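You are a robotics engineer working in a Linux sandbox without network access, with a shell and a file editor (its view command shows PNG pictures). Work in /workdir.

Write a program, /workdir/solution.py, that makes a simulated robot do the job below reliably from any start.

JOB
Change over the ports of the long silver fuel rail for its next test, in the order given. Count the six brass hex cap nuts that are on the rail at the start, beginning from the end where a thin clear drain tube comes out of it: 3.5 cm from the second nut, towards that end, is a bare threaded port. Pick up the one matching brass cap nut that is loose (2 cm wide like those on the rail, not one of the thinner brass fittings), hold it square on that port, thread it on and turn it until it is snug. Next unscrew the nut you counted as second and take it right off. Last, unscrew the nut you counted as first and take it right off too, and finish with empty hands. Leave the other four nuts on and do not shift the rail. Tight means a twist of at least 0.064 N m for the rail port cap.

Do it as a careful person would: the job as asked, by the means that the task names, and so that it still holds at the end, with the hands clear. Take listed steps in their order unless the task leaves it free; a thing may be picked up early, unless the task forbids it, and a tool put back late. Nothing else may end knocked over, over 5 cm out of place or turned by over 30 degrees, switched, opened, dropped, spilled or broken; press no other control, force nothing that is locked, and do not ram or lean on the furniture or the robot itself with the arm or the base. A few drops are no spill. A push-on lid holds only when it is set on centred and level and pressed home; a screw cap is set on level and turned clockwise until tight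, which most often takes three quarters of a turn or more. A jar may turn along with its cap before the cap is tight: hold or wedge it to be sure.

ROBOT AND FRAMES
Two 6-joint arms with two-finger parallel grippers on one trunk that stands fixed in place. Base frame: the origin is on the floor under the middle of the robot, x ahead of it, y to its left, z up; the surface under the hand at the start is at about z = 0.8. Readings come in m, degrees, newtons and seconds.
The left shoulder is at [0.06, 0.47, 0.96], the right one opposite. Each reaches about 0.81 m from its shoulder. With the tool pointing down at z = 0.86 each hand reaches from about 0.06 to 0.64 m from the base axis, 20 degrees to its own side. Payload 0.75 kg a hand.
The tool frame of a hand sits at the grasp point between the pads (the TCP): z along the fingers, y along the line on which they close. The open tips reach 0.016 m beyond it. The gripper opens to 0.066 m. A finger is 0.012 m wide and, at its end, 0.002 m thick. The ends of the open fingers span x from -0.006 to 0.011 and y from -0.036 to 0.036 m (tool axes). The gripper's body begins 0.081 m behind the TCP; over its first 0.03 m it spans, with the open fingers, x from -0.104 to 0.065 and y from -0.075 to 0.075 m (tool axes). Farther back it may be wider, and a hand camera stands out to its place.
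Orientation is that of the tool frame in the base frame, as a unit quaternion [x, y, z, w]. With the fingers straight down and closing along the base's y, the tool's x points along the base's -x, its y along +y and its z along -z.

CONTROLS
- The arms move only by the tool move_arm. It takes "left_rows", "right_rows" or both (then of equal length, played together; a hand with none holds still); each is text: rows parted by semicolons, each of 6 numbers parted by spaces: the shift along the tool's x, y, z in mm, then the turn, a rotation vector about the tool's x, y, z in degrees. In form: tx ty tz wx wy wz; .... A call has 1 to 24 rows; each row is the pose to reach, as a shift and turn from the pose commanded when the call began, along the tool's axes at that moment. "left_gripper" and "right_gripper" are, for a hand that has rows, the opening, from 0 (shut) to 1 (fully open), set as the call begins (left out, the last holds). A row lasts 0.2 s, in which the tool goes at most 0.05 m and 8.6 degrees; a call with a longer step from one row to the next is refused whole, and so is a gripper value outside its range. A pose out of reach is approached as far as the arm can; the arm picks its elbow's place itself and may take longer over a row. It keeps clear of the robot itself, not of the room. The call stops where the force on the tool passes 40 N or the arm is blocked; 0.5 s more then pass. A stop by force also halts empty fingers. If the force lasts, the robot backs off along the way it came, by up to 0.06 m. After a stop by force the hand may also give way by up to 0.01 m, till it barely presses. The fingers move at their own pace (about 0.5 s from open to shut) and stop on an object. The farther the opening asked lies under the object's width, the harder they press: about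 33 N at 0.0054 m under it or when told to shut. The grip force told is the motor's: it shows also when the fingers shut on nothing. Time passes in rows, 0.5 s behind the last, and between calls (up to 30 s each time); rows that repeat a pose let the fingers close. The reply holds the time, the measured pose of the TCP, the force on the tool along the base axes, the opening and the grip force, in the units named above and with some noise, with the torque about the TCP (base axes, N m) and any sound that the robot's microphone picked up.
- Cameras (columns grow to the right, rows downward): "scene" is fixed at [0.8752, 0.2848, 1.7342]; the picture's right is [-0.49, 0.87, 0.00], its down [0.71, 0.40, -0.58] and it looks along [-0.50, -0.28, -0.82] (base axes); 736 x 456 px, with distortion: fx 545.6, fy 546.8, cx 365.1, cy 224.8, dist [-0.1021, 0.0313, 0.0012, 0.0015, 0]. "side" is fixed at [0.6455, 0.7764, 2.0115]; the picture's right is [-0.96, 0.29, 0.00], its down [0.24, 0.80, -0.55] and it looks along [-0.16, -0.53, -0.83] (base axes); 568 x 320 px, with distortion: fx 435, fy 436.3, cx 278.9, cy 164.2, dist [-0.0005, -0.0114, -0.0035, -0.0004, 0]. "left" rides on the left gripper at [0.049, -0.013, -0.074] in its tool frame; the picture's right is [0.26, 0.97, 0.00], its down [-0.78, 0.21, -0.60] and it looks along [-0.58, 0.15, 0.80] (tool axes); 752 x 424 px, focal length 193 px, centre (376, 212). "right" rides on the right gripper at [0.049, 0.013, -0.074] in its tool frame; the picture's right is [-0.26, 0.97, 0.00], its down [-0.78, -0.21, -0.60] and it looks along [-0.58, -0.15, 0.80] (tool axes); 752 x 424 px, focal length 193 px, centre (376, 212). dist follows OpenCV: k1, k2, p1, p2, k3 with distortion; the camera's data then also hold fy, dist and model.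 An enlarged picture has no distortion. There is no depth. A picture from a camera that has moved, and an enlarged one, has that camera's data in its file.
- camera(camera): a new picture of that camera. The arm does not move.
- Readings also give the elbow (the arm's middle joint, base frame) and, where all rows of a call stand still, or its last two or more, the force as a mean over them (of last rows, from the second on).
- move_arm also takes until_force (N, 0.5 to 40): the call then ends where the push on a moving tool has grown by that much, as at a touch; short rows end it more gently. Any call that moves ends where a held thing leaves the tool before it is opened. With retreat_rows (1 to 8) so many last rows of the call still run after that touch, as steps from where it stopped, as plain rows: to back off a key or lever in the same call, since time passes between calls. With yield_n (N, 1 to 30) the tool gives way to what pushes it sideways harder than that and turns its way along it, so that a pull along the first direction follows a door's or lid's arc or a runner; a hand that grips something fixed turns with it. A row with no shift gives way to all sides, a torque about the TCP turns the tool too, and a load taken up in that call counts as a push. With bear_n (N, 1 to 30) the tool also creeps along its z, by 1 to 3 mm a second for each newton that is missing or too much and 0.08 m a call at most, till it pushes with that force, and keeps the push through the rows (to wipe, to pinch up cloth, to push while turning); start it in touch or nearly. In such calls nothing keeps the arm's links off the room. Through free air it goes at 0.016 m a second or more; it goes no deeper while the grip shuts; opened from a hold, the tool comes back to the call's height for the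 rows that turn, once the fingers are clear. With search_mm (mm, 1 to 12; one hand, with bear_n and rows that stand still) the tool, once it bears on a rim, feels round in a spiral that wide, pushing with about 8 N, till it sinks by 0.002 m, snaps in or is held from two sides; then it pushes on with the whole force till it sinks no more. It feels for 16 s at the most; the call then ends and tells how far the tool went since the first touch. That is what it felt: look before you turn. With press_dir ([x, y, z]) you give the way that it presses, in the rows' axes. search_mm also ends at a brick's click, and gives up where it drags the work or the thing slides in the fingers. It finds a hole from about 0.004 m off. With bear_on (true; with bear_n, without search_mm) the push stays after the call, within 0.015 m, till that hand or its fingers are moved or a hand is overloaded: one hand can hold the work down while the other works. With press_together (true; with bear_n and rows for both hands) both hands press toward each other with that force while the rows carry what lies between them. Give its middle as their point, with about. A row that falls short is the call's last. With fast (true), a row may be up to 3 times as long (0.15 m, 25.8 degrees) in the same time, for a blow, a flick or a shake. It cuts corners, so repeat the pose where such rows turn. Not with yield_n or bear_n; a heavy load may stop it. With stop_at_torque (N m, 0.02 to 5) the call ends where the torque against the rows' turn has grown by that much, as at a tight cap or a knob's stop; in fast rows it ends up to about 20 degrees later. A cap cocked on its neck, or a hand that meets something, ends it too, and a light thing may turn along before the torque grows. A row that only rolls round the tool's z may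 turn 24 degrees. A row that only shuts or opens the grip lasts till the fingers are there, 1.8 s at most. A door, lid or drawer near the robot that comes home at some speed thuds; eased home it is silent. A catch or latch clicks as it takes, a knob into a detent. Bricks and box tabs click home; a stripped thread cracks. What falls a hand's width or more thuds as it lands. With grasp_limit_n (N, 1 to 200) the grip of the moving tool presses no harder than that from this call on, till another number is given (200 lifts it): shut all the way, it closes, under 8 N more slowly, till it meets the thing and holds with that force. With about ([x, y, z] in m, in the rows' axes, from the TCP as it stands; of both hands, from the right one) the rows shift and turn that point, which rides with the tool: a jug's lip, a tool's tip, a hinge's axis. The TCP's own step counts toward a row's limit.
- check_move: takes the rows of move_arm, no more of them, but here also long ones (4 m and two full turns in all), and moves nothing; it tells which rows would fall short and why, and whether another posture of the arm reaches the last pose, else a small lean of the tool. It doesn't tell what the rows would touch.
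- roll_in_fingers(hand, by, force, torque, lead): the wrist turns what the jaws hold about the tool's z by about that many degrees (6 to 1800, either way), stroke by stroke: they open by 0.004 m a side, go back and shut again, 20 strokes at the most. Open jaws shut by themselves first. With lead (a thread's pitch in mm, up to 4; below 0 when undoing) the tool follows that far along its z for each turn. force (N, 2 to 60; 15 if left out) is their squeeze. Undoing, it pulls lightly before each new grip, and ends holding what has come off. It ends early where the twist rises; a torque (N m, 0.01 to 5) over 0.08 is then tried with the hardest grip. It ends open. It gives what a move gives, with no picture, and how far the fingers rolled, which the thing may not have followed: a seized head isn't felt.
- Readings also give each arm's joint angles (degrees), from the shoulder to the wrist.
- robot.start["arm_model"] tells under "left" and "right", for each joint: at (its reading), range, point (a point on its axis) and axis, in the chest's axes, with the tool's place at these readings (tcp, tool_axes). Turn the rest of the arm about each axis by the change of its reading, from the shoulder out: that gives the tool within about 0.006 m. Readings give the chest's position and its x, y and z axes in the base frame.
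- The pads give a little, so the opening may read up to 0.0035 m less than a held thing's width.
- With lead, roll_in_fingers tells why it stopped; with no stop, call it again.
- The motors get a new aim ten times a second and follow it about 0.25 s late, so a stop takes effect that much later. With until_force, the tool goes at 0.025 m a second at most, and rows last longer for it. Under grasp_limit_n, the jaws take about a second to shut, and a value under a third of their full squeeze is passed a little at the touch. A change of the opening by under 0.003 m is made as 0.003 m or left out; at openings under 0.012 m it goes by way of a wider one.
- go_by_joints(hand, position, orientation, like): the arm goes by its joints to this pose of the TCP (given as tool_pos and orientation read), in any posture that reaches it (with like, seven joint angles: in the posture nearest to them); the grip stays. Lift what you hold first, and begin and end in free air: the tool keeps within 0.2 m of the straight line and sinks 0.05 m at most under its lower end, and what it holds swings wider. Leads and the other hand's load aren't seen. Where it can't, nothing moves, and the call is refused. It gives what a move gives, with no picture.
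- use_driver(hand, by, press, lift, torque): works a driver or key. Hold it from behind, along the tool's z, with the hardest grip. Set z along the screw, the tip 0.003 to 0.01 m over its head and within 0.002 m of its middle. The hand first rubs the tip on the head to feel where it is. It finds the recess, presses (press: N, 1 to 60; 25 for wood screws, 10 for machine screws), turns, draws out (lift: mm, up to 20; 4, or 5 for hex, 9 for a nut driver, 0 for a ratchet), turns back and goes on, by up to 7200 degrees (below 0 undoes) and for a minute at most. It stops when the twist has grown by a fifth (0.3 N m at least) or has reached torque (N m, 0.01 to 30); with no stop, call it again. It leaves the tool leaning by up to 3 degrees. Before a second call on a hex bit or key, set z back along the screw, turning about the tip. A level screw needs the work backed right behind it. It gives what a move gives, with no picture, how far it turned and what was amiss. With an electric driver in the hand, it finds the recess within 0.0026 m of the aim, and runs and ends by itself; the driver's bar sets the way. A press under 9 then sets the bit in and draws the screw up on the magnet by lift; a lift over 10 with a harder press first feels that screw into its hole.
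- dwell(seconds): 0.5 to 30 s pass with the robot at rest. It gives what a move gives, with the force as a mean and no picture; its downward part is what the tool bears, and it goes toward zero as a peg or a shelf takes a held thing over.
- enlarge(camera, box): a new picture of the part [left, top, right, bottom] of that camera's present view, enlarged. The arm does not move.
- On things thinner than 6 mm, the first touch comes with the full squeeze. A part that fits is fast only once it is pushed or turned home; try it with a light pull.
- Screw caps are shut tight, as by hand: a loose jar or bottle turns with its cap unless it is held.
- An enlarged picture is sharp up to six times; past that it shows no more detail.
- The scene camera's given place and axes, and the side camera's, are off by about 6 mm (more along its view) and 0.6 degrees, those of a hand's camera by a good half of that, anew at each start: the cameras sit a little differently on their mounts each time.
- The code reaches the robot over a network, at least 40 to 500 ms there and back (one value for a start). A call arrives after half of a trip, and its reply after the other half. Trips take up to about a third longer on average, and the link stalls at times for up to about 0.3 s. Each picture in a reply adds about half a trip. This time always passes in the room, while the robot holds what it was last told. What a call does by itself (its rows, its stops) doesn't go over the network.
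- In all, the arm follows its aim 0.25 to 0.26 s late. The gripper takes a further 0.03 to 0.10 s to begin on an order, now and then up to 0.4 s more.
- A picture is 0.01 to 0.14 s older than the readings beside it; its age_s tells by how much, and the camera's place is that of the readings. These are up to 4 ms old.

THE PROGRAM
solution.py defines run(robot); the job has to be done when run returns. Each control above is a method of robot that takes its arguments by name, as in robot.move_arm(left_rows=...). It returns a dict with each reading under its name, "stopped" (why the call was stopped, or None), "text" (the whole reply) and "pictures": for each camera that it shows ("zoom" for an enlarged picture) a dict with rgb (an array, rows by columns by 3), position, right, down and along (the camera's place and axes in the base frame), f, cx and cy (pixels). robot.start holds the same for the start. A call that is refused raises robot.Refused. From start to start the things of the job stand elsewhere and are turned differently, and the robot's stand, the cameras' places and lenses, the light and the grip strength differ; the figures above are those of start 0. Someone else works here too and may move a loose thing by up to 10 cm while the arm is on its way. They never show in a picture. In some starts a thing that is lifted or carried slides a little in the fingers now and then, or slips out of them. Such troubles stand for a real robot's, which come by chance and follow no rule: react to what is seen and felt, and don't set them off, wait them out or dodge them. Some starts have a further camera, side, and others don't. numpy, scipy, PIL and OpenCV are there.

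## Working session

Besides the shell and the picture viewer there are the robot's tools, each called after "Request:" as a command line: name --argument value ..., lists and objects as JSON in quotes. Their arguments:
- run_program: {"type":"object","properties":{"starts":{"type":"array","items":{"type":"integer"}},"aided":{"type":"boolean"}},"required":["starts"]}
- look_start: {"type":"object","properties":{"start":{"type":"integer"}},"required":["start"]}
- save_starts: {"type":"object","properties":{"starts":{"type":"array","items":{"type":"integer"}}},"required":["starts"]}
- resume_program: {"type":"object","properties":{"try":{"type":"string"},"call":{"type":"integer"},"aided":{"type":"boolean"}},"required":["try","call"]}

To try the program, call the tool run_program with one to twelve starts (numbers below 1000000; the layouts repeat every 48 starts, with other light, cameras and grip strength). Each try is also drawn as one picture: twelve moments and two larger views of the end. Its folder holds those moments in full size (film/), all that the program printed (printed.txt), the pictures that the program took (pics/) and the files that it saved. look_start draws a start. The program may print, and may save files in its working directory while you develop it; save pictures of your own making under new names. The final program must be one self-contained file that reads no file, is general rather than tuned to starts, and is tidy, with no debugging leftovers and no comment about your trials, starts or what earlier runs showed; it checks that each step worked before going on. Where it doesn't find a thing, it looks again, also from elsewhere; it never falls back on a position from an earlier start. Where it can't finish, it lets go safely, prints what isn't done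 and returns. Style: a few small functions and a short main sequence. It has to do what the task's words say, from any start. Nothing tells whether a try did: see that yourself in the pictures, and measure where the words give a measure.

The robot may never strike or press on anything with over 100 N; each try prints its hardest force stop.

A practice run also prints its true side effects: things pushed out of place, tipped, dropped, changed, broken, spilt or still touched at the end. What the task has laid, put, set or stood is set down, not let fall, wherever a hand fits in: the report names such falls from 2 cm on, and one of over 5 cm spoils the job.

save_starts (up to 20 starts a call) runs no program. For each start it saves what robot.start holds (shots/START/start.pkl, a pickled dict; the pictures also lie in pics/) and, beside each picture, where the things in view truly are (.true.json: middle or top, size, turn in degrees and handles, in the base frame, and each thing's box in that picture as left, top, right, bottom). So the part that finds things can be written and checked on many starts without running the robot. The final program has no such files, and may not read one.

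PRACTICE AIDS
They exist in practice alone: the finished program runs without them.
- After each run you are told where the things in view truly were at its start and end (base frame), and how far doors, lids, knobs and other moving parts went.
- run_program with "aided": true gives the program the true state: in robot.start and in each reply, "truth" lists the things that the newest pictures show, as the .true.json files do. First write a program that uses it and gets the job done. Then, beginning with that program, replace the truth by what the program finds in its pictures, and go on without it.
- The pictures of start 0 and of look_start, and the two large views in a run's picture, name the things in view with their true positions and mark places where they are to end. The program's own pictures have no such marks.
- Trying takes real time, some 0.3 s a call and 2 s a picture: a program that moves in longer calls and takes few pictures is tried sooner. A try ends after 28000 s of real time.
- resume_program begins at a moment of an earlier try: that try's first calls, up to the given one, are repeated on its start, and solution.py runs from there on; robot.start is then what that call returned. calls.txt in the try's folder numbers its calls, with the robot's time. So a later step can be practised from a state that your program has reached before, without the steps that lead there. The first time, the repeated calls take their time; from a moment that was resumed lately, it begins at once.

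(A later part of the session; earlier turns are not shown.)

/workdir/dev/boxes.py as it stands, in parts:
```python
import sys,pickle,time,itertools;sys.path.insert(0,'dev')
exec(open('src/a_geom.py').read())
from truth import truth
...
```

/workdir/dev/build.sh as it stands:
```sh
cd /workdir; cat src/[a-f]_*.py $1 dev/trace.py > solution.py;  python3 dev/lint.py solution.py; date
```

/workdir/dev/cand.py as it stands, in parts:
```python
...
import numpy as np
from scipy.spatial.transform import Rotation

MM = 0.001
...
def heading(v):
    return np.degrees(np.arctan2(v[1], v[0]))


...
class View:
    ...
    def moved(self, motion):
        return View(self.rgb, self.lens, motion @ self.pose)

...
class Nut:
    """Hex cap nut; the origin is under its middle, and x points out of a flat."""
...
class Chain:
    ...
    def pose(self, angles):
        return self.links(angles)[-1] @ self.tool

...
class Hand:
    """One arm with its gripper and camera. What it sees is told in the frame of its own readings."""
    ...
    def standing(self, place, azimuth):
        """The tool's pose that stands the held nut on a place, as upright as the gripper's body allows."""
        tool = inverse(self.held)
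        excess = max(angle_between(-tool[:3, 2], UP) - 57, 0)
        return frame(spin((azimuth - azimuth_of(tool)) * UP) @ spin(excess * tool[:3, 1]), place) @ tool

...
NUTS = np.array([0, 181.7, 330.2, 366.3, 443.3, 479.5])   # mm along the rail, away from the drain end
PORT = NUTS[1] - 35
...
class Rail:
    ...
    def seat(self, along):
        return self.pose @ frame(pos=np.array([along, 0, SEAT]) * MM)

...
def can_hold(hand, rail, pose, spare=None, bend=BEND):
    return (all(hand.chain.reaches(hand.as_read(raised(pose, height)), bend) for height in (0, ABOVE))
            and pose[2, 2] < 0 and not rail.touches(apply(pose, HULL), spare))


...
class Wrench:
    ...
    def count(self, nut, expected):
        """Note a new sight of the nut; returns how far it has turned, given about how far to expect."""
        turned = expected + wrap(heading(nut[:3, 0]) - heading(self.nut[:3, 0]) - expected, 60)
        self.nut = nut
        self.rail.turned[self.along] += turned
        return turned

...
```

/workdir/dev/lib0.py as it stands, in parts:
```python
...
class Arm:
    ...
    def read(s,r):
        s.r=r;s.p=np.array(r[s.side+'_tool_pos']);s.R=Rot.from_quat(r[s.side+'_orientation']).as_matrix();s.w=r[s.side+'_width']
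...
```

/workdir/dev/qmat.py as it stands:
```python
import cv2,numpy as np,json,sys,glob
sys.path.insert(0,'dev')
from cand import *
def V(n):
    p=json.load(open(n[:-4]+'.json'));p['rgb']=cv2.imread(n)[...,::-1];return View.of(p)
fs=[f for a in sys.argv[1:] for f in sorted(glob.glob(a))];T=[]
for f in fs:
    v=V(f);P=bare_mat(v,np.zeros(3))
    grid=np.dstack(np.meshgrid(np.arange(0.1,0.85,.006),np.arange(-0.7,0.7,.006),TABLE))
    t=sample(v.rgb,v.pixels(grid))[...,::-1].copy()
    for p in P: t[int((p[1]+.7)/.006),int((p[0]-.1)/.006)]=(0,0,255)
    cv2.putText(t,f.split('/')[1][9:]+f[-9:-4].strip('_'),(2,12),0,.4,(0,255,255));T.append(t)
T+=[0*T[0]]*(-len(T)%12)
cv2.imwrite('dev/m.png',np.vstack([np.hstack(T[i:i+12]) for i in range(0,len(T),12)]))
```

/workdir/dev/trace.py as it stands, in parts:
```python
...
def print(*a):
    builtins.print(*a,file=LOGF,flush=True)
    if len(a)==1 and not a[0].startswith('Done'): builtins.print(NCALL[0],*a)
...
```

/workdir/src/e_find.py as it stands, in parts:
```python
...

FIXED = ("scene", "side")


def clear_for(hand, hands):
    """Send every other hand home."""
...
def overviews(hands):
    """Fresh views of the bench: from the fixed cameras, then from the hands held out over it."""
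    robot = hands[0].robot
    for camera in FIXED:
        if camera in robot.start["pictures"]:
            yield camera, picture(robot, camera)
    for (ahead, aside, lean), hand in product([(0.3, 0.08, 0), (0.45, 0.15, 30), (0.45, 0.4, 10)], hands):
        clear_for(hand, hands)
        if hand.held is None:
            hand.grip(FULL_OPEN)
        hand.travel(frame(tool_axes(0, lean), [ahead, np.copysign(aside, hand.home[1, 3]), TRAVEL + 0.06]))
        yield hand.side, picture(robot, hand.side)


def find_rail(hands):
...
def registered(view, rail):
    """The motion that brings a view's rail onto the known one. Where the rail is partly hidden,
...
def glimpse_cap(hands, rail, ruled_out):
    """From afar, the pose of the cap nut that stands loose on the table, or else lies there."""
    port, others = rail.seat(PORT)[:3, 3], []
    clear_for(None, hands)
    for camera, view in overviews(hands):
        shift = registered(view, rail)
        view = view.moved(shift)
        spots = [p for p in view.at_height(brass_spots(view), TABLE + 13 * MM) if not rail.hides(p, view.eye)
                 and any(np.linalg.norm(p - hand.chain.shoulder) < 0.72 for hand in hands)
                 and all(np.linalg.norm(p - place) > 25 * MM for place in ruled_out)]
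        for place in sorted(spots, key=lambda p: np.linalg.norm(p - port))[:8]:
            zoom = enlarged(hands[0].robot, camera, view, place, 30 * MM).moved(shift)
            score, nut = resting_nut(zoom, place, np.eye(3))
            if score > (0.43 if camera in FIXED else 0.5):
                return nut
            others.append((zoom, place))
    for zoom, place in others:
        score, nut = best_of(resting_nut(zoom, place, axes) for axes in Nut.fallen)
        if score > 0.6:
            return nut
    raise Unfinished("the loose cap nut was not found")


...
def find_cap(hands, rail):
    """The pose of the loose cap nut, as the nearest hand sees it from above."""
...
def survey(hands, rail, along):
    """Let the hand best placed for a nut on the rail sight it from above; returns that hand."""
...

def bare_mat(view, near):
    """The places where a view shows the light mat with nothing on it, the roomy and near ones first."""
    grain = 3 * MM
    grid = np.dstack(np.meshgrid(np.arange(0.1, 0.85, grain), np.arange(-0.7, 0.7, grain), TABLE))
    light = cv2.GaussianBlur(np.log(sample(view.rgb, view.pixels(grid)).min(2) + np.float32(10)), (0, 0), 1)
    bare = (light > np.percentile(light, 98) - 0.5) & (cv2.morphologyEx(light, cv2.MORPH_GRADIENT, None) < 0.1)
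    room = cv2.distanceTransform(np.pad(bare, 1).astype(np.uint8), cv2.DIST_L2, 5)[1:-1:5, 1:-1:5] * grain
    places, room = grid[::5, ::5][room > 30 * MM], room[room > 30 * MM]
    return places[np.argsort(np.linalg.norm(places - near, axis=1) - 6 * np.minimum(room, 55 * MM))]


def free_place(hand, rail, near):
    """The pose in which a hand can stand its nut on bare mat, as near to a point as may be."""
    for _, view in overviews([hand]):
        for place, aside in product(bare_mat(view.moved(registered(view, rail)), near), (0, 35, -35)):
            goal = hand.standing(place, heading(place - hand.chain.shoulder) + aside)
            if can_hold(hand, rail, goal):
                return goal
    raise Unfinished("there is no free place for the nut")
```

View /workdir/dev/m.png

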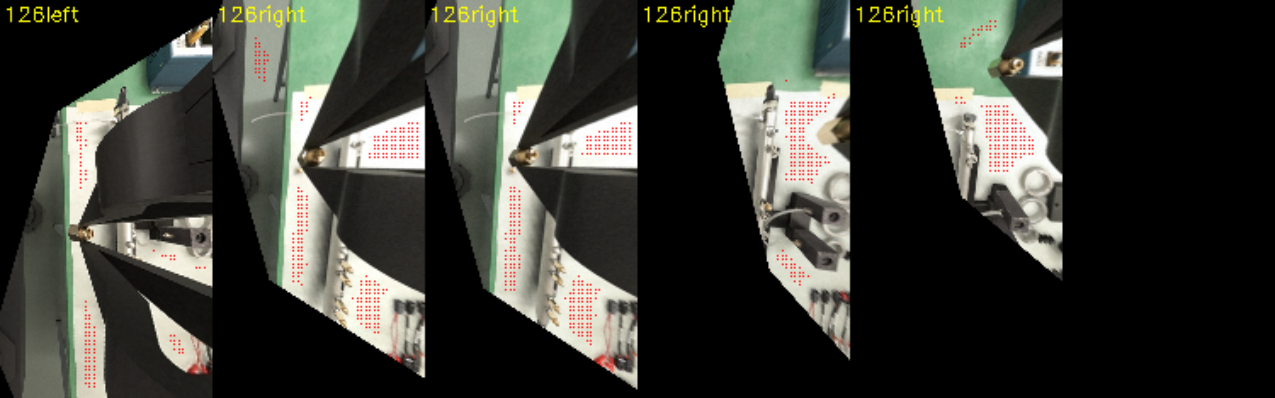

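```bash
cd /workdir; python3 - <<'E'
def sub(f,a,b):
    s=open(f).read()
    assert s.count(a)==1,(f,a)
    open(f,'w').write(s.replace(a,b))
sub('src/a_geom.py','from scipy.spatial','from scipy.ndimage import binary_propagation\nfrom scipy.spatial')
f='src/e_find.py'
sub(f,'''FIXED = ("scene", "side")
''','''FIXED = ("scene", "side")
# Hand poses (m ahead, m aside, lean) whose views past the fingers overlap and cover the bench.
LOOKOUTS = [(0.3, 0.1, 20), (0.38, 0.1, 20), (0.46, 0.1, 20), (0.33, 0.1, 0), (0.33, 0.4, 15)]
''')
sub(f,'''    for (ahead, aside, lean), hand in product([(0.3, 0.08, 0), (0.45, 0.15, 30), (0.45, 0.4, 10)], hands):
''','''    for hand, (ahead, aside, lean) in product(hands, LOOKOUTS):
''')
sub(f,'''def bare_mat(view, near):''','''def bare_mat(view, near, least):''')
sub(f,'''    bare = (light > np.percentile(light, 98) - 0.5) & (cv2.morphologyEx(light, cv2.MORPH_GRADIENT, None) < 0.1)
''','''    shade, even = np.percentile(light, 98) - light, cv2.morphologyEx(light, cv2.MORPH_GRADIENT, None) < 0.1
    bare = binary_propagation(even & (shade < 0.2), mask=even & (shade < 0.5))
''')
sub(f,'''[room > 30 * MM], room[room > 30 * MM]''','''[room > least], room[room > least]''')
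sub(f,'''    for _, view in overviews([hand]):
        for place, aside in product(bare_mat(view.moved(registered(view, rail)), near), (0, 35, -35)):
            goal = hand.standing(place, heading(place - hand.chain.shoulder) + aside)
            if can_hold(hand, rail, goal):
                return goal
''','''    places = (place for room in (30 * MM, 20 * MM) for _, view in overviews([hand])
              for place in bare_mat(view.moved(registered(view, rail)), near, room))
    for place in places:
        for aside in (0, 35, -35):
            goal = hand.standing(place, heading(place - hand.chain.shoulder) + aside)
            if can_hold(hand, rail, goal):
                return goal
''')
sub(f,'''    for zoom, place in others:
''','''    for zoom, place in others[:40]:
''')
E
cat src/[a-f]_*.py > dev/cand.py; python3 dev/lint.py dev/cand.py; sed -i 's/bare_mat(v,np.zeros(3))/bare_mat(v,np.zeros(3),.03)/' dev/qmat.py
python3 dev/qmat.py 'runs/030_start126/pics/[3-9]*_left.png' 'runs/030_start126/pics/[3-9]*_right.png' 'runs/030_start1[45][246]/pics/[2-9]*_left.png' 'runs/029_*/pics/[2-9]??_scene.png' 'runs/028_start1[23][09]/pics/[2-9]??_scene.png'
```

```text
(no output)
```

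View /workdir/dev/m.png

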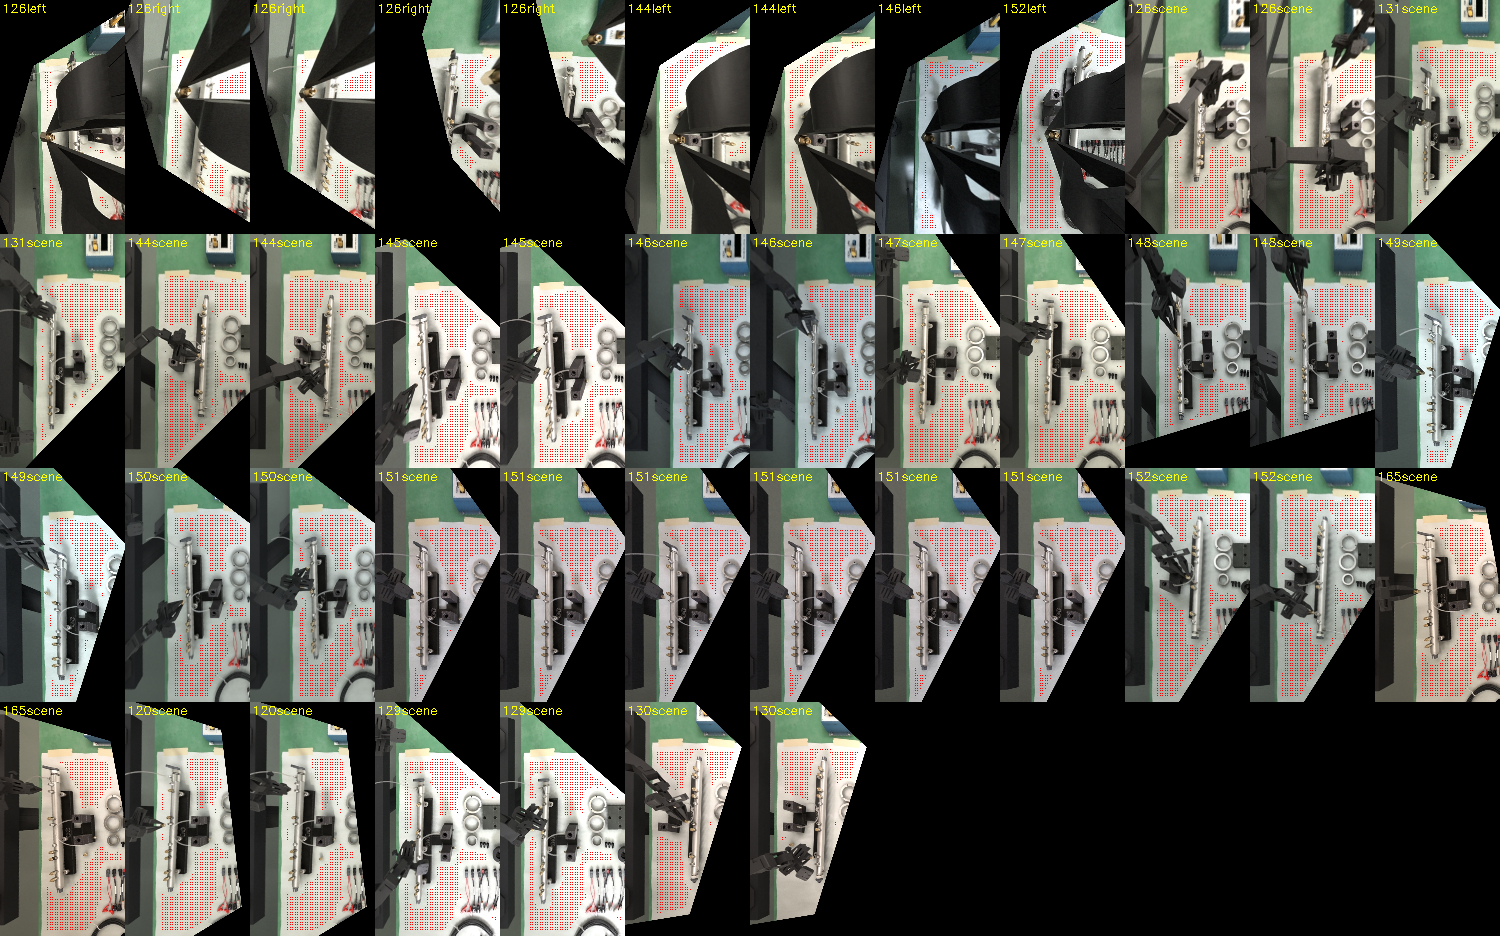

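```bash
cd /workdir; sed -i 's/even & (shade < 0.2)/even \& (shade < 0.27)/' src/e_find.py; cat > dev/e_findonly.py <<'E'

FIXED=()
Nut.fallen=Nut.fallen[:1]
def run(robot):
    hands=[Hand(robot,s) for s in ('left','right')]
    try:
        rail=find_rail(hands);print('rail %s %.0f'%(rail.pose[:2,3]*1000,heading(rail.pose[:3,0])))
        survey(hands,rail,NUTS[1]);print('second %s %s'%(rail.seat(NUTS[1])[:2,3]*1000,PORT in rail.nuts))
        print('cap %s'%(find_cap(hands,rail)[:2,3]*1000))
        survey(hands,rail,NUTS[0]);print('first %s'%(rail.seat(NUTS[0])[:2,3]*1000))
    except Unfinished as e: print('FAIL %s'%e)
E
sh dev/build.sh dev/e_findonly.py
```

```text
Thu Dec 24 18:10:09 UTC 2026
```

Request:
run_program --starts '[151,149,122,147,144,125,150,127]'

```text
start 151: the program ran to its end; ended at 30 s after 29 calls; force stops 0; side effects: none; picture: runs/031_start151/film.png
truly, at the start (base frame, m): fuel rail assembly middle [0.506, 0.139, 0.844], turned 179.0 degrees; rail port cap middle [0.424, -0.073, 0.879], turned 179.0 degrees; rail port cap middle [0.424, 0.257, 0.879], turned 179.0 degrees; rail port cap middle [0.424, 0.293, 0.879], turned 179.0 degrees; rail port cap middle [0.424, 0.109, 0.879], turned 179.0 degrees; rail drain tube middle [0.251, -0.172, 0.837]; rail port cap middle [0.35, 0.0, 0.811], turned -90.0 degrees; rail port cap middle [0.423, 0.37, 0.879], turned 179.0 degrees; holder drain tube middle [0.484, 0.172, 0.845]; rail port cap middle [0.423, 0.406, 0.879], turned 179.0 degrees; two-clip lead housing middle [0.701, 0.316, 0.808], turned -179.0 degrees
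truly, at the end (base frame, m): fuel rail assembly middle [0.506, 0.139, 0.844], turned 179.0 degrees; rail port cap middle [0.424, -0.073, 0.879], turned 179.0 degrees; rail port cap middle [0.423, 0.406, 0.879], turned 179.0 degrees; rail port cap middle [0.423, 0.37, 0.879], turned 179.0 degrees; rail port cap middle [0.35, 0.0, 0.811], turned -90.0 degrees; rail port cap middle [0.424, 0.109, 0.879], turned 179.0 degrees; rail drain tube middle [0.251, -0.172, 0.837]; rail port cap middle [0.424, 0.293, 0.879], turned 179.0 degrees; rail port cap middle [0.424, 0.257, 0.879], turned 179.0 degrees; holder drain tube middle [0.484, 0.172, 0.845]; drilled centring ring middle [0.739, -0.095, 0.807], turned -90.0 degrees; large centring ring middle [0.733, 0.018, 0.807], turned -90.0 degrees; crocodile clip middle [0.685, 0.527, 0.804], turned -90.0 degrees; clip jaw lever middle [0.685, 0.54, 0.804], turned to -0.0 degrees (shut 0.0, open 26.0); small centring ring middle [0.734, 0.121, 0.807], turned -90.0 degrees; two-clip lead middle [0.705, 0.427, 0.802]
truly, parts that move: clip jaw lever turns from 0 (shut) to 26 (open) degrees: -0 at the start, -0 to -0 on the way, -0 at the end; clip jaw lever turns from 0 (shut) to 26 (open) degrees: -0 at the start, -0 to -0 on the way, -0 at the end; socket latch button slides from 0 (shut) to 4 (open) mm: -0 at the start, -0 to -0 on the way, -0 at the end; test key slides from 0 (shut) to 2 (open) mm: -0 at the start, -0 to -0 on the way, -0 at the end; ohm key slides from 0 (shut) to 2 (open) mm: -0 at the start, -0 to -0 on the way, -0 at the end; clip jaw lever turns from 0 (shut) to 26 (open) degrees: -0 at the start, -0 to -0 on the way, -0 at the end
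9 rail [418.3 -83.1] 87
15 second [422.9 110.9] False
23 cap [348.8   1.6]
28 first [425.  -76.5]
REAL 57 s

start 149: the program ran to its end; ended at 35 s after 32 calls; force stops 0; side effects: none; picture: runs/031_start149/film.png
truly, at the start (base frame, m): fuel rail assembly middle [0.58, 0.213, 0.844], turned -180.0 degrees; rail drain tube middle [0.334, -0.107, 0.808]; rail port cap middle [0.5, 0.0, 0.879], turned -180.0 degrees; rail port cap middle [0.4, 0.0, 0.811], turned -90.0 degrees; rail port cap middle [0.498, 0.182, 0.879], turned -180.0 degrees; rail port cap middle [0.496, 0.33, 0.879], turned -180.0 degrees; rail port cap middle [0.496, 0.366, 0.879], turned -180.0 degrees; rail port cap middle [0.495, 0.443, 0.879], turned -180.0 degrees; holder drain tube middle [0.557, 0.245, 0.845]; rail port cap middle [0.494, 0.479, 0.879], turned -180.0 degrees
truly, at the end (base frame, m): fuel rail assembly middle [0.58, 0.213, 0.844], turned -180.0 degrees; rail port cap middle [0.5, 0.0, 0.879], turned -180.0 degrees; rail port cap middle [0.4, 0.0, 0.811], turned -90.0 degrees; rail port cap middle [0.494, 0.479, 0.879], turned -180.0 degrees; rail port cap middle [0.495, 0.443, 0.879], turned -180.0 degrees; rail drain tube middle [0.334, -0.107, 0.808]; rail port cap middle [0.496, 0.366, 0.879], turned -180.0 degrees; rail port cap middle [0.498, 0.182, 0.879], turned -180.0 degrees; rail port cap middle [0.496, 0.33, 0.879], turned -180.0 degrees; holder drain tube middle [0.557, 0.245, 0.845]; large centring ring middle [0.783, 0.018, 0.807], turned -90.0 degrees; drilled centring ring middle [0.789, -0.095, 0.807], turned -90.0 degrees; small centring ring middle [0.784, 0.121, 0.807], turned -90.0 degrees; short cap screw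 middle [0.839, 0.145, 0.808], turned -90.0 degrees
truly, parts that move: test key slides from 0 (shut) to 2 (open) mm: -0 at the start, -0 to -0 on the way, -0 at the end
12 rail [496.7   5.4] 90
18 second [497.7 182.3] False
27 cap [395.    7.6]
31 first [491.7  12. ]
REAL 41 s

start 122: the program ran to its end; ended at 36 s after 29 calls; force stops 0; side effects: none; picture: runs/031_start122/film.png
truly, at the start (base frame, m): fuel rail assembly middle [0.459, 0.192, 0.844], turned 178.0 degrees; rail port cap middle [0.373, -0.019, 0.879], turned 178.0 degrees; rail port cap middle [0.376, 0.163, 0.879], turned 178.0 degrees; rail drain tube middle [0.2, -0.129, 0.842]; rail port cap middle [0.3, 0.05, 0.811], turned -90.0 degrees; rail port cap middle [0.379, 0.312, 0.879], turned 178.0 degrees; rail port cap middle [0.379, 0.348, 0.879], turned 178.0 degrees; holder drain tube middle [0.437, 0.225, 0.845]; rail port cap middle [0.38, 0.425, 0.879], turned 178.0 degrees; rail port cap middle [0.381, 0.461, 0.879], turned 178.0 degrees
truly, at the end (base frame, m): fuel rail assembly middle [0.459, 0.192, 0.844], turned 178.0 degrees; rail port cap middle [0.373, -0.019, 0.879], turned 178.0 degrees; rail port cap middle [0.381, 0.461, 0.879], turned 178.0 degrees; rail port cap middle [0.38, 0.425, 0.879], turned 178.0 degrees; rail port cap middle [0.379, 0.348, 0.879], turned 178.0 degrees; rail port cap middle [0.3, 0.05, 0.811], turned -90.0 degrees; rail port cap middle [0.376, 0.163, 0.879], turned 178.0 degrees; rail port cap middle [0.379, 0.312, 0.879], turned 178.0 degrees; rail drain tube middle [0.2, -0.129, 0.842]; holder drain tube middle [0.437, 0.225, 0.845]; drilled centring ring middle [0.689, -0.045, 0.807], turned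 -90.0 degrees; large centring ring middle [0.683, 0.068, 0.807], turned -90.0 degrees; two-clip lead middle [0.655, 0.477, 0.802]; two-clip lead middle [0.661, 0.475, 0.803]; two-clip lead housing middle [0.651, 0.366, 0.808], turned -179.0 degrees; small centring ring middle [0.684, 0.171, 0.807], turned -90.0 degrees
truly, parts that move: clip jaw lever turns from 0 (shut) to 26 (open) degrees: -0 at the start, -0 to -0 on the way, -0 at the end; clip jaw lever turns from 0 (shut) to 26 (open) degrees: -0 at the start, -0 to -0 on the way, -0 at the end; socket latch button slides from 0 (shut) to 4 (open) mm: -0 at the start, -0 to -0 on the way, -0 at the end; test key slides from 0 (shut) to 2 (open) mm: -0 at the start, -0 to -0 on the way, -0 at the end; power key slides from 0 (shut) to 2 (open) mm: -0 at the start, -0 to -0 on the way, -0 at the end; ohm key slides from 0 (shut) to 2 (open) mm: -0 at the start, -0 to -0 on the way, -0 at the end; clip jaw lever turns from 0 (shut) to 26 (open) degrees: -0 at the start, -0 to -0 on the way, -0 at the end
9 rail [382.  -23.6] 89
15 second [375.4 160.8] False
23 cap [298.8  46.1]
28 first [374.8 -24. ]
REAL 66 s

start 147: the program ran to its end; ended at 37 s after 29 calls; force stops 0; side effects: none; picture: runs/031_start147/film.png
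truly, at the start (base frame, m): fuel rail assembly middle [0.477, 0.047, 0.844], turned -179.0 degrees; rail port cap middle [0.391, 0.163, 0.879], turned -179.0 degrees; rail port cap middle [0.39, 0.199, 0.879], turned -179.0 degrees; rail port cap middle [0.396, 0.014, 0.879], turned -179.0 degrees; rail port cap middle [0.388, 0.276, 0.879], turned -179.0 degrees; holder drain tube middle [0.454, 0.079, 0.845]; rail port cap middle [0.401, -0.167, 0.879], turned -179.0 degrees; rail port cap middle [0.386, 0.312, 0.879], turned -179.0 degrees; rail port cap middle [0.3, 0.0, 0.811], turned -90.0 degrees; rail drain tube middle [0.239, -0.3, 0.838]; small centring ring middle [0.684, 0.121, 0.807], turned -90.0 degrees; large centring ring middle [0.683, 0.018, 0.807], turned -90.0 degrees; two-clip lead housing middle [0.651, 0.316, 0.808], turned -179.0 degrees
truly, at the end (base frame, m): fuel rail assembly middle [0.477, 0.047, 0.844], turned -179.0 degrees; rail port cap middle [0.401, -0.167, 0.879], turned -179.0 degrees; rail port cap middle [0.396, 0.014, 0.879], turned -179.0 degrees; rail port cap middle [0.386, 0.312, 0.879], turned -179.0 degrees; rail port cap middle [0.3, 0.0, 0.811], turned -90.0 degrees; rail port cap middle [0.388, 0.276, 0.879], turned -179.0 degrees; rail drain tube middle [0.239, -0.3, 0.838]; holder drain tube middle [0.454, 0.079, 0.845]; rail port cap middle [0.39, 0.199, 0.879], turned -179.0 degrees; drilled centring ring middle [0.689, -0.095, 0.807], turned -90.0 degrees; rail port cap middle [0.391, 0.163, 0.879], turned -179.0 degrees; large centring ring middle [0.683, 0.018, 0.807], turned -90.0 degrees; crocodile clip middle [0.635, 0.527, 0.804], turned -90.0 degrees; clip jaw lever middle [0.635, 0.54, 0.804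], turned to -0.0 degrees (shut 0.0, open 26.0); two-clip lead middle [0.654, 0.427, 0.802]; two-clip lead middle [0.661, 0.425, 0.803]
truly, parts that move: clip jaw lever turns from 0 (shut) to 26 (open) degrees: -0 at the start, -0 to -0 on the way, -0 at the end; clip jaw lever turns from 0 (shut) to 26 (open) degrees: -0 at the start, -0 to -0 on the way, -0 at the end; socket latch button slides from 0 (shut) to 4 (open) mm: -0 at the start, -0 to -0 on the way, -0 at the end; test key slides from 0 (shut) to 2 (open) mm: -0 at the start, -0 to -0 on the way, -0 at the end; power key slides from 0 (shut) to 2 (open) mm: -0 at the start, -0 to -0 on the way, -0 at the end; ohm key slides from 0 (shut) to 2 (open) mm: -0 at the start, -0 to -0 on the way, -0 at the end; clip jaw lever turns from 0 (shut) to 26 (open) degrees: -0 at the start, -0 to -0 on the way, -0 at the end
9 rail [ 400.1 -158.2] 95
15 second [395.8  20.5] False
24 cap [301.3  -6.2]
28 first [ 401.  -170.3]
REAL 69 s

start 144: the program ran to its end; ended at 39 s after 38 calls; force stops 0; side effects: none; picture: runs/031_start144/film.png
truly, at the start (base frame, m): fuel rail assembly middle [0.505, 0.061, 0.844], turned 2.0 degrees; rail port cap middle [0.35, -0.05, 0.811], turned -90.0 degrees; holder drain tube middle [0.529, 0.029, 0.845]; rail port cap middle [0.592, -0.054, 0.879], turned 2.0 degrees; rail port cap middle [0.594, -0.09, 0.879], turned 2.0 degrees; rail port cap middle [0.597, -0.167, 0.879], turned 2.0 degrees; rail port cap middle [0.598, -0.203, 0.879], turned 2.0 degrees; rail port cap middle [0.586, 0.094, 0.879], turned 2.0 degrees; rail port cap middle [0.579, 0.276, 0.879], turned 2.0 degrees
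truly, at the end (base frame, m): fuel rail assembly middle [0.505, 0.061, 0.844], turned 2.0 degrees; rail port cap middle [0.579, 0.276, 0.879], turned 2.0 degrees; rail port cap middle [0.586, 0.094, 0.879], turned 2.0 degrees; two-clip lead housing middle [0.701, 0.266, 0.808], turned -179.0 degrees; A15 lead housing middle [0.738, 0.272, 0.808], turned -180.0 degrees; two-clip lead middle [0.705, 0.377, 0.802]; two-clip lead middle [0.711, 0.375, 0.803]; rail drain tube middle [0.744, 0.393, 0.823]; A15 unit injector lead middle [0.745, 0.371, 0.804]; A14 lead housing middle [0.777, 0.274, 0.808], turned 172.0 degrees; holder drain tube middle [0.529, 0.029, 0.845]; sensor lead plug middle [0.799, 0.263, 0.806], turned 179.0 degrees; A14 unit pump lead middle [0.777, 0.372, 0.804]; sensor lead middle [0.788, 0.351, 0.804]; crocodile clip middle [0.685, 0.477, 0.804], turned -90.0 degrees; A12 lead housing middle [0.82, 0.268, 0.808], turned 172.0 degrees
truly, parts that move: clip jaw lever turns from 0 (shut) to 26 (open) degrees: -0 at the start, -0 to -0 on the way, -0 at the end; clip jaw lever turns from 0 (shut) to 26 (open) degrees: -0 at the start, -0 to -0 on the way, -0 at the end; socket latch button slides from 0 (shut) to 4 (open) mm: -0 at the start, -0 to -0 on the way, -0 at the end; test key slides from 0 (shut) to 2 (open) mm: -0 at the start, -0 to -0 on the way, -0 at the end; clip jaw lever turns from 0 (shut) to 26 (open) degrees: -0 at the start, -0 to -0 on the way, -0 at the end
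15 rail [585.4 277.6] -89
21 second [584.   85.2] False
32 cap [352.1 -53.6]
37 first [577.3 274.3]
REAL 45 s

start 125: the program ran to its end; ended at 41 s after 35 calls; force stops 0; side effects: none; picture: runs/031_start125/film.png
truly, at the start (base frame, m): fuel rail assembly middle [0.466, 0.036, 0.844], turned -2.0 degrees; rail port cap middle [0.3, -0.05, 0.811], turned -90.0 degrees; holder drain tube middle [0.488, 0.003, 0.845]; rail port cap middle [0.546, -0.084, 0.879], turned -2.0 degrees; rail port cap middle [0.546, -0.12, 0.879], turned -2.0 degrees; rail port cap middle [0.544, -0.197, 0.879], turned -2.0 degrees; rail port cap middle [0.552, 0.246, 0.879], turned -2.0 degrees; rail port cap middle [0.549, 0.065, 0.879], turned -2.0 degrees; rail port cap middle [0.544, -0.233, 0.879], turned -2.0 degrees; two-clip lead housing middle [0.651, 0.266, 0.808], turned -179.0 degrees; large centring ring middle [0.683, -0.032, 0.807], turned -90.0 degrees; drilled centring ring middle [0.689, -0.145, 0.807], turned -90.0 degrees; two-clip lead middle [0.655, 0.377, 0.802]; A15 lead housing middle [0.688, 0.272, 0.808], turned -180.0 degrees; small centring ring middle [0.684, 0.071, 0.807], turned -90.0 degrees; two-clip lead middle [0.661, 0.375, 0.803]
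truly, at the end (base frame, m): fuel rail assembly middle [0.466, 0.036, 0.844], turned -2.0 degrees; rail port cap middle [0.552, 0.246, 0.879], turned -2.0 degrees; two-clip lead housing middle [0.651, 0.266, 0.808], turned -179.0 degrees; rail port cap middle [0.549, 0.065, 0.879], turned -2.0 degrees; A15 lead housing middle [0.688, 0.272, 0.808], turned -180.0 degrees; two-clip lead middle [0.655, 0.377, 0.802]; two-clip lead middle [0.661, 0.375, 0.803]; A14 lead housing middle [0.727, 0.274, 0.808], turned 172.0 degrees; rail drain tube middle [0.724, 0.351, 0.822]; A15 unit injector lead middle [0.695, 0.371, 0.804]; sensor lead plug middle [0.749, 0.263, 0.806], turned 179.0 degrees; A14 unit pump lead middle [0.727, 0.372, 0.804]; sensor lead middle [0.739, 0.351, 0.804]; holder drain tube middle [0.488, 0.003, 0.845]; A12 lead housing middle [0.77, 0.268, 0.808], turned 172.0 degrees; small centring ring middle [0.684, 0.071, 0.807], turned -90.0 degrees
truly, parts that move: clip jaw lever turns from 0 (shut) to 26 (open) degrees: -0 at the start, -0 to -0 on the way, -0 at the end; clip jaw lever turns from 0 (shut) to 26 (open) degrees: -0 at the start, -0 to -0 on the way, -0 at the end; socket latch button slides from 0 (shut) to 4 (open) mm: -0 at the start, -0 to -0 on the way, -0 at the end; test key slides from 0 (shut) to 2 (open) mm: -0 at the start, -0 to -0 on the way, -0 at the end; power key slides from 0 (shut) to 2 (open) mm: -0 at the start, -0 to -0 on the way, -0 at the end; ohm key slides from 0 (shut) to 2 (open) mm: -0 at the start, -0 to -0 on the way, -0 at the end
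12 rail [532.2 250.2] -87
18 second [550.4  69.1] False
29 cap [298.6 -46.3]
34 first [550.7 249.7]
REAL 48 s

start 150: the program ran to its end; ended at 41 s after 32 calls; force stops 0; side effects: none; picture: runs/031_start150/film.png
truly, at the start (base frame, m): fuel rail assembly middle [0.584, 0.054, 0.844], turned 178.0 degrees; rail port cap middle [0.505, 0.174, 0.879], turned 178.0 degrees; rail port cap middle [0.501, 0.026, 0.879], turned 178.0 degrees; rail port cap middle [0.506, 0.21, 0.879], turned 178.0 degrees; rail port cap middle [0.4, -0.05, 0.811], turned -90.0 degrees; rail port cap middle [0.508, 0.287, 0.879], turned 178.0 degrees; holder drain tube middle [0.562, 0.087, 0.845]; rail port cap middle [0.509, 0.324, 0.879], turned 178.0 degrees; rail port cap middle [0.496, -0.156, 0.879], turned 178.0 degrees; rail drain tube middle [0.327, -0.257, 0.805]
truly, at the end (base frame, m): fuel rail assembly middle [0.584, 0.054, 0.844], turned 178.0 degrees; rail port cap middle [0.496, -0.156, 0.879], turned 178.0 degrees; rail port cap middle [0.501, 0.026, 0.879], turned 178.0 degrees; rail port cap middle [0.4, -0.05, 0.811], turned -90.0 degrees; rail port cap middle [0.509, 0.324, 0.879], turned 178.0 degrees; rail drain tube middle [0.327, -0.257, 0.805]; rail port cap middle [0.508, 0.287, 0.879], turned 178.0 degrees; holder drain tube middle [0.562, 0.087, 0.845]; rail port cap middle [0.506, 0.21, 0.879], turned 178.0 degrees; drilled centring ring middle [0.789, -0.145, 0.807], turned -90.0 degrees; rail port cap middle [0.505, 0.174, 0.879], turned 178.0 degrees; large centring ring middle [0.783, -0.032, 0.807], turned -90.0 degrees; small centring ring middle [0.784, 0.071, 0.807], turned -90.0 degrees
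truly, parts that move: socket latch button slides from 0 (shut) to 4 (open) mm: -0 at the start, -0 to -0 on the way, -0 at the end
12 rail [ 529.7 -152.4] 93
18 second [501.6  24.6] False
27 cap [399.7 -53.7]
31 first [ 495.8 -157.2]
REAL 46 s

start 127: the program ran to its end; ended at 35 s after 30 calls; force stops 0; side effects: none; picture: runs/031_start127/film.png
truly, at the start (base frame, m): fuel rail assembly middle [0.491, 0.131, 0.844], turned 179.0 degrees; rail port cap middle [0.406, -0.08, 0.879], turned 179.0 degrees; rail port cap middle [0.41, 0.25, 0.879], turned 179.0 degrees; rail port cap middle [0.408, 0.102, 0.879], turned 179.0 degrees; rail drain tube middle [0.238, -0.204, 0.838]; rail port cap middle [0.41, 0.286, 0.879], turned 179.0 degrees; rail port cap middle [0.3, 0.05, 0.811], turned -90.0 degrees; rail port cap middle [0.411, 0.363, 0.879], turned 179.0 degrees; rail port cap middle [0.412, 0.399, 0.879], turned 179.0 degrees; holder drain tube middle [0.469, 0.164, 0.845]
truly, at the end (base frame, m): fuel rail assembly middle [0.491, 0.131, 0.844], turned 179.0 degrees; rail port cap middle [0.406, -0.08, 0.879], turned 179.0 degrees; rail port cap middle [0.412, 0.399, 0.879], turned 179.0 degrees; rail port cap middle [0.411, 0.363, 0.879], turned 179.0 degrees; rail port cap middle [0.408, 0.102, 0.879], turned 179.0 degrees; rail port cap middle [0.3, 0.05, 0.811], turned -90.0 degrees; rail drain tube middle [0.238, -0.204, 0.838]; rail port cap middle [0.41, 0.286, 0.879], turned 179.0 degrees; rail port cap middle [0.41, 0.25, 0.879], turned 179.0 degrees; holder drain tube middle [0.469, 0.164, 0.845]; drilled centring ring middle [0.689, -0.045, 0.807], turned -90.0 degrees; large centring ring middle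 [0.683, 0.068, 0.807], turned -90.0 degrees; crocodile clip middle [0.635, 0.577, 0.804], turned -90.0 degrees; two-clip lead middle [0.655, 0.477, 0.802]; clip jaw lever middle [0.635, 0.59, 0.804], turned to -0.0 degrees (shut 0.0, open 26.0); two-clip lead middle [0.661, 0.475, 0.803]
truly, parts that move: clip jaw lever turns from 0 (shut) to 26 (open) degrees: -0 at the start, -0 to -0 on the way, -0 at the end; clip jaw lever turns from 0 (shut) to 26 (open) degrees: -0 at the start, -0 to -0 on the way, -0 at the end; socket latch button slides from 0 (shut) to 4 (open) mm: -0 at the start, -0 to -0 on the way, -0 at the end; test key slides from 0 (shut) to 2 (open) mm: -0 at the start, -0 to -0 on the way, -0 at the end; power key slides from 0 (shut) to 2 (open) mm: -0 at the start, -0 to -0 on the way, -0 at the end; ohm key slides from 0 (shut) to 2 (open) mm: -0 at the start, -0 to -0 on the way, -0 at the end; clip jaw lever turns from 0 (shut) to 26 (open) degrees: -0 at the start, -0 to -0 on the way, -0 at the end
9 rail [394.4 -71.7] 88
15 second [407.3 103.6] False
24 cap [299.5  52.1]
29 first [405. -77.]
REAL 68 s
```

```bash
cd /workdir; printf '\nFIXED=("scene",)\n' > dev/e_noside.py; sh dev/build.sh dev/e_noside.py; cp -r src dev/src_032
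```

```text
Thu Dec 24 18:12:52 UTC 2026
```

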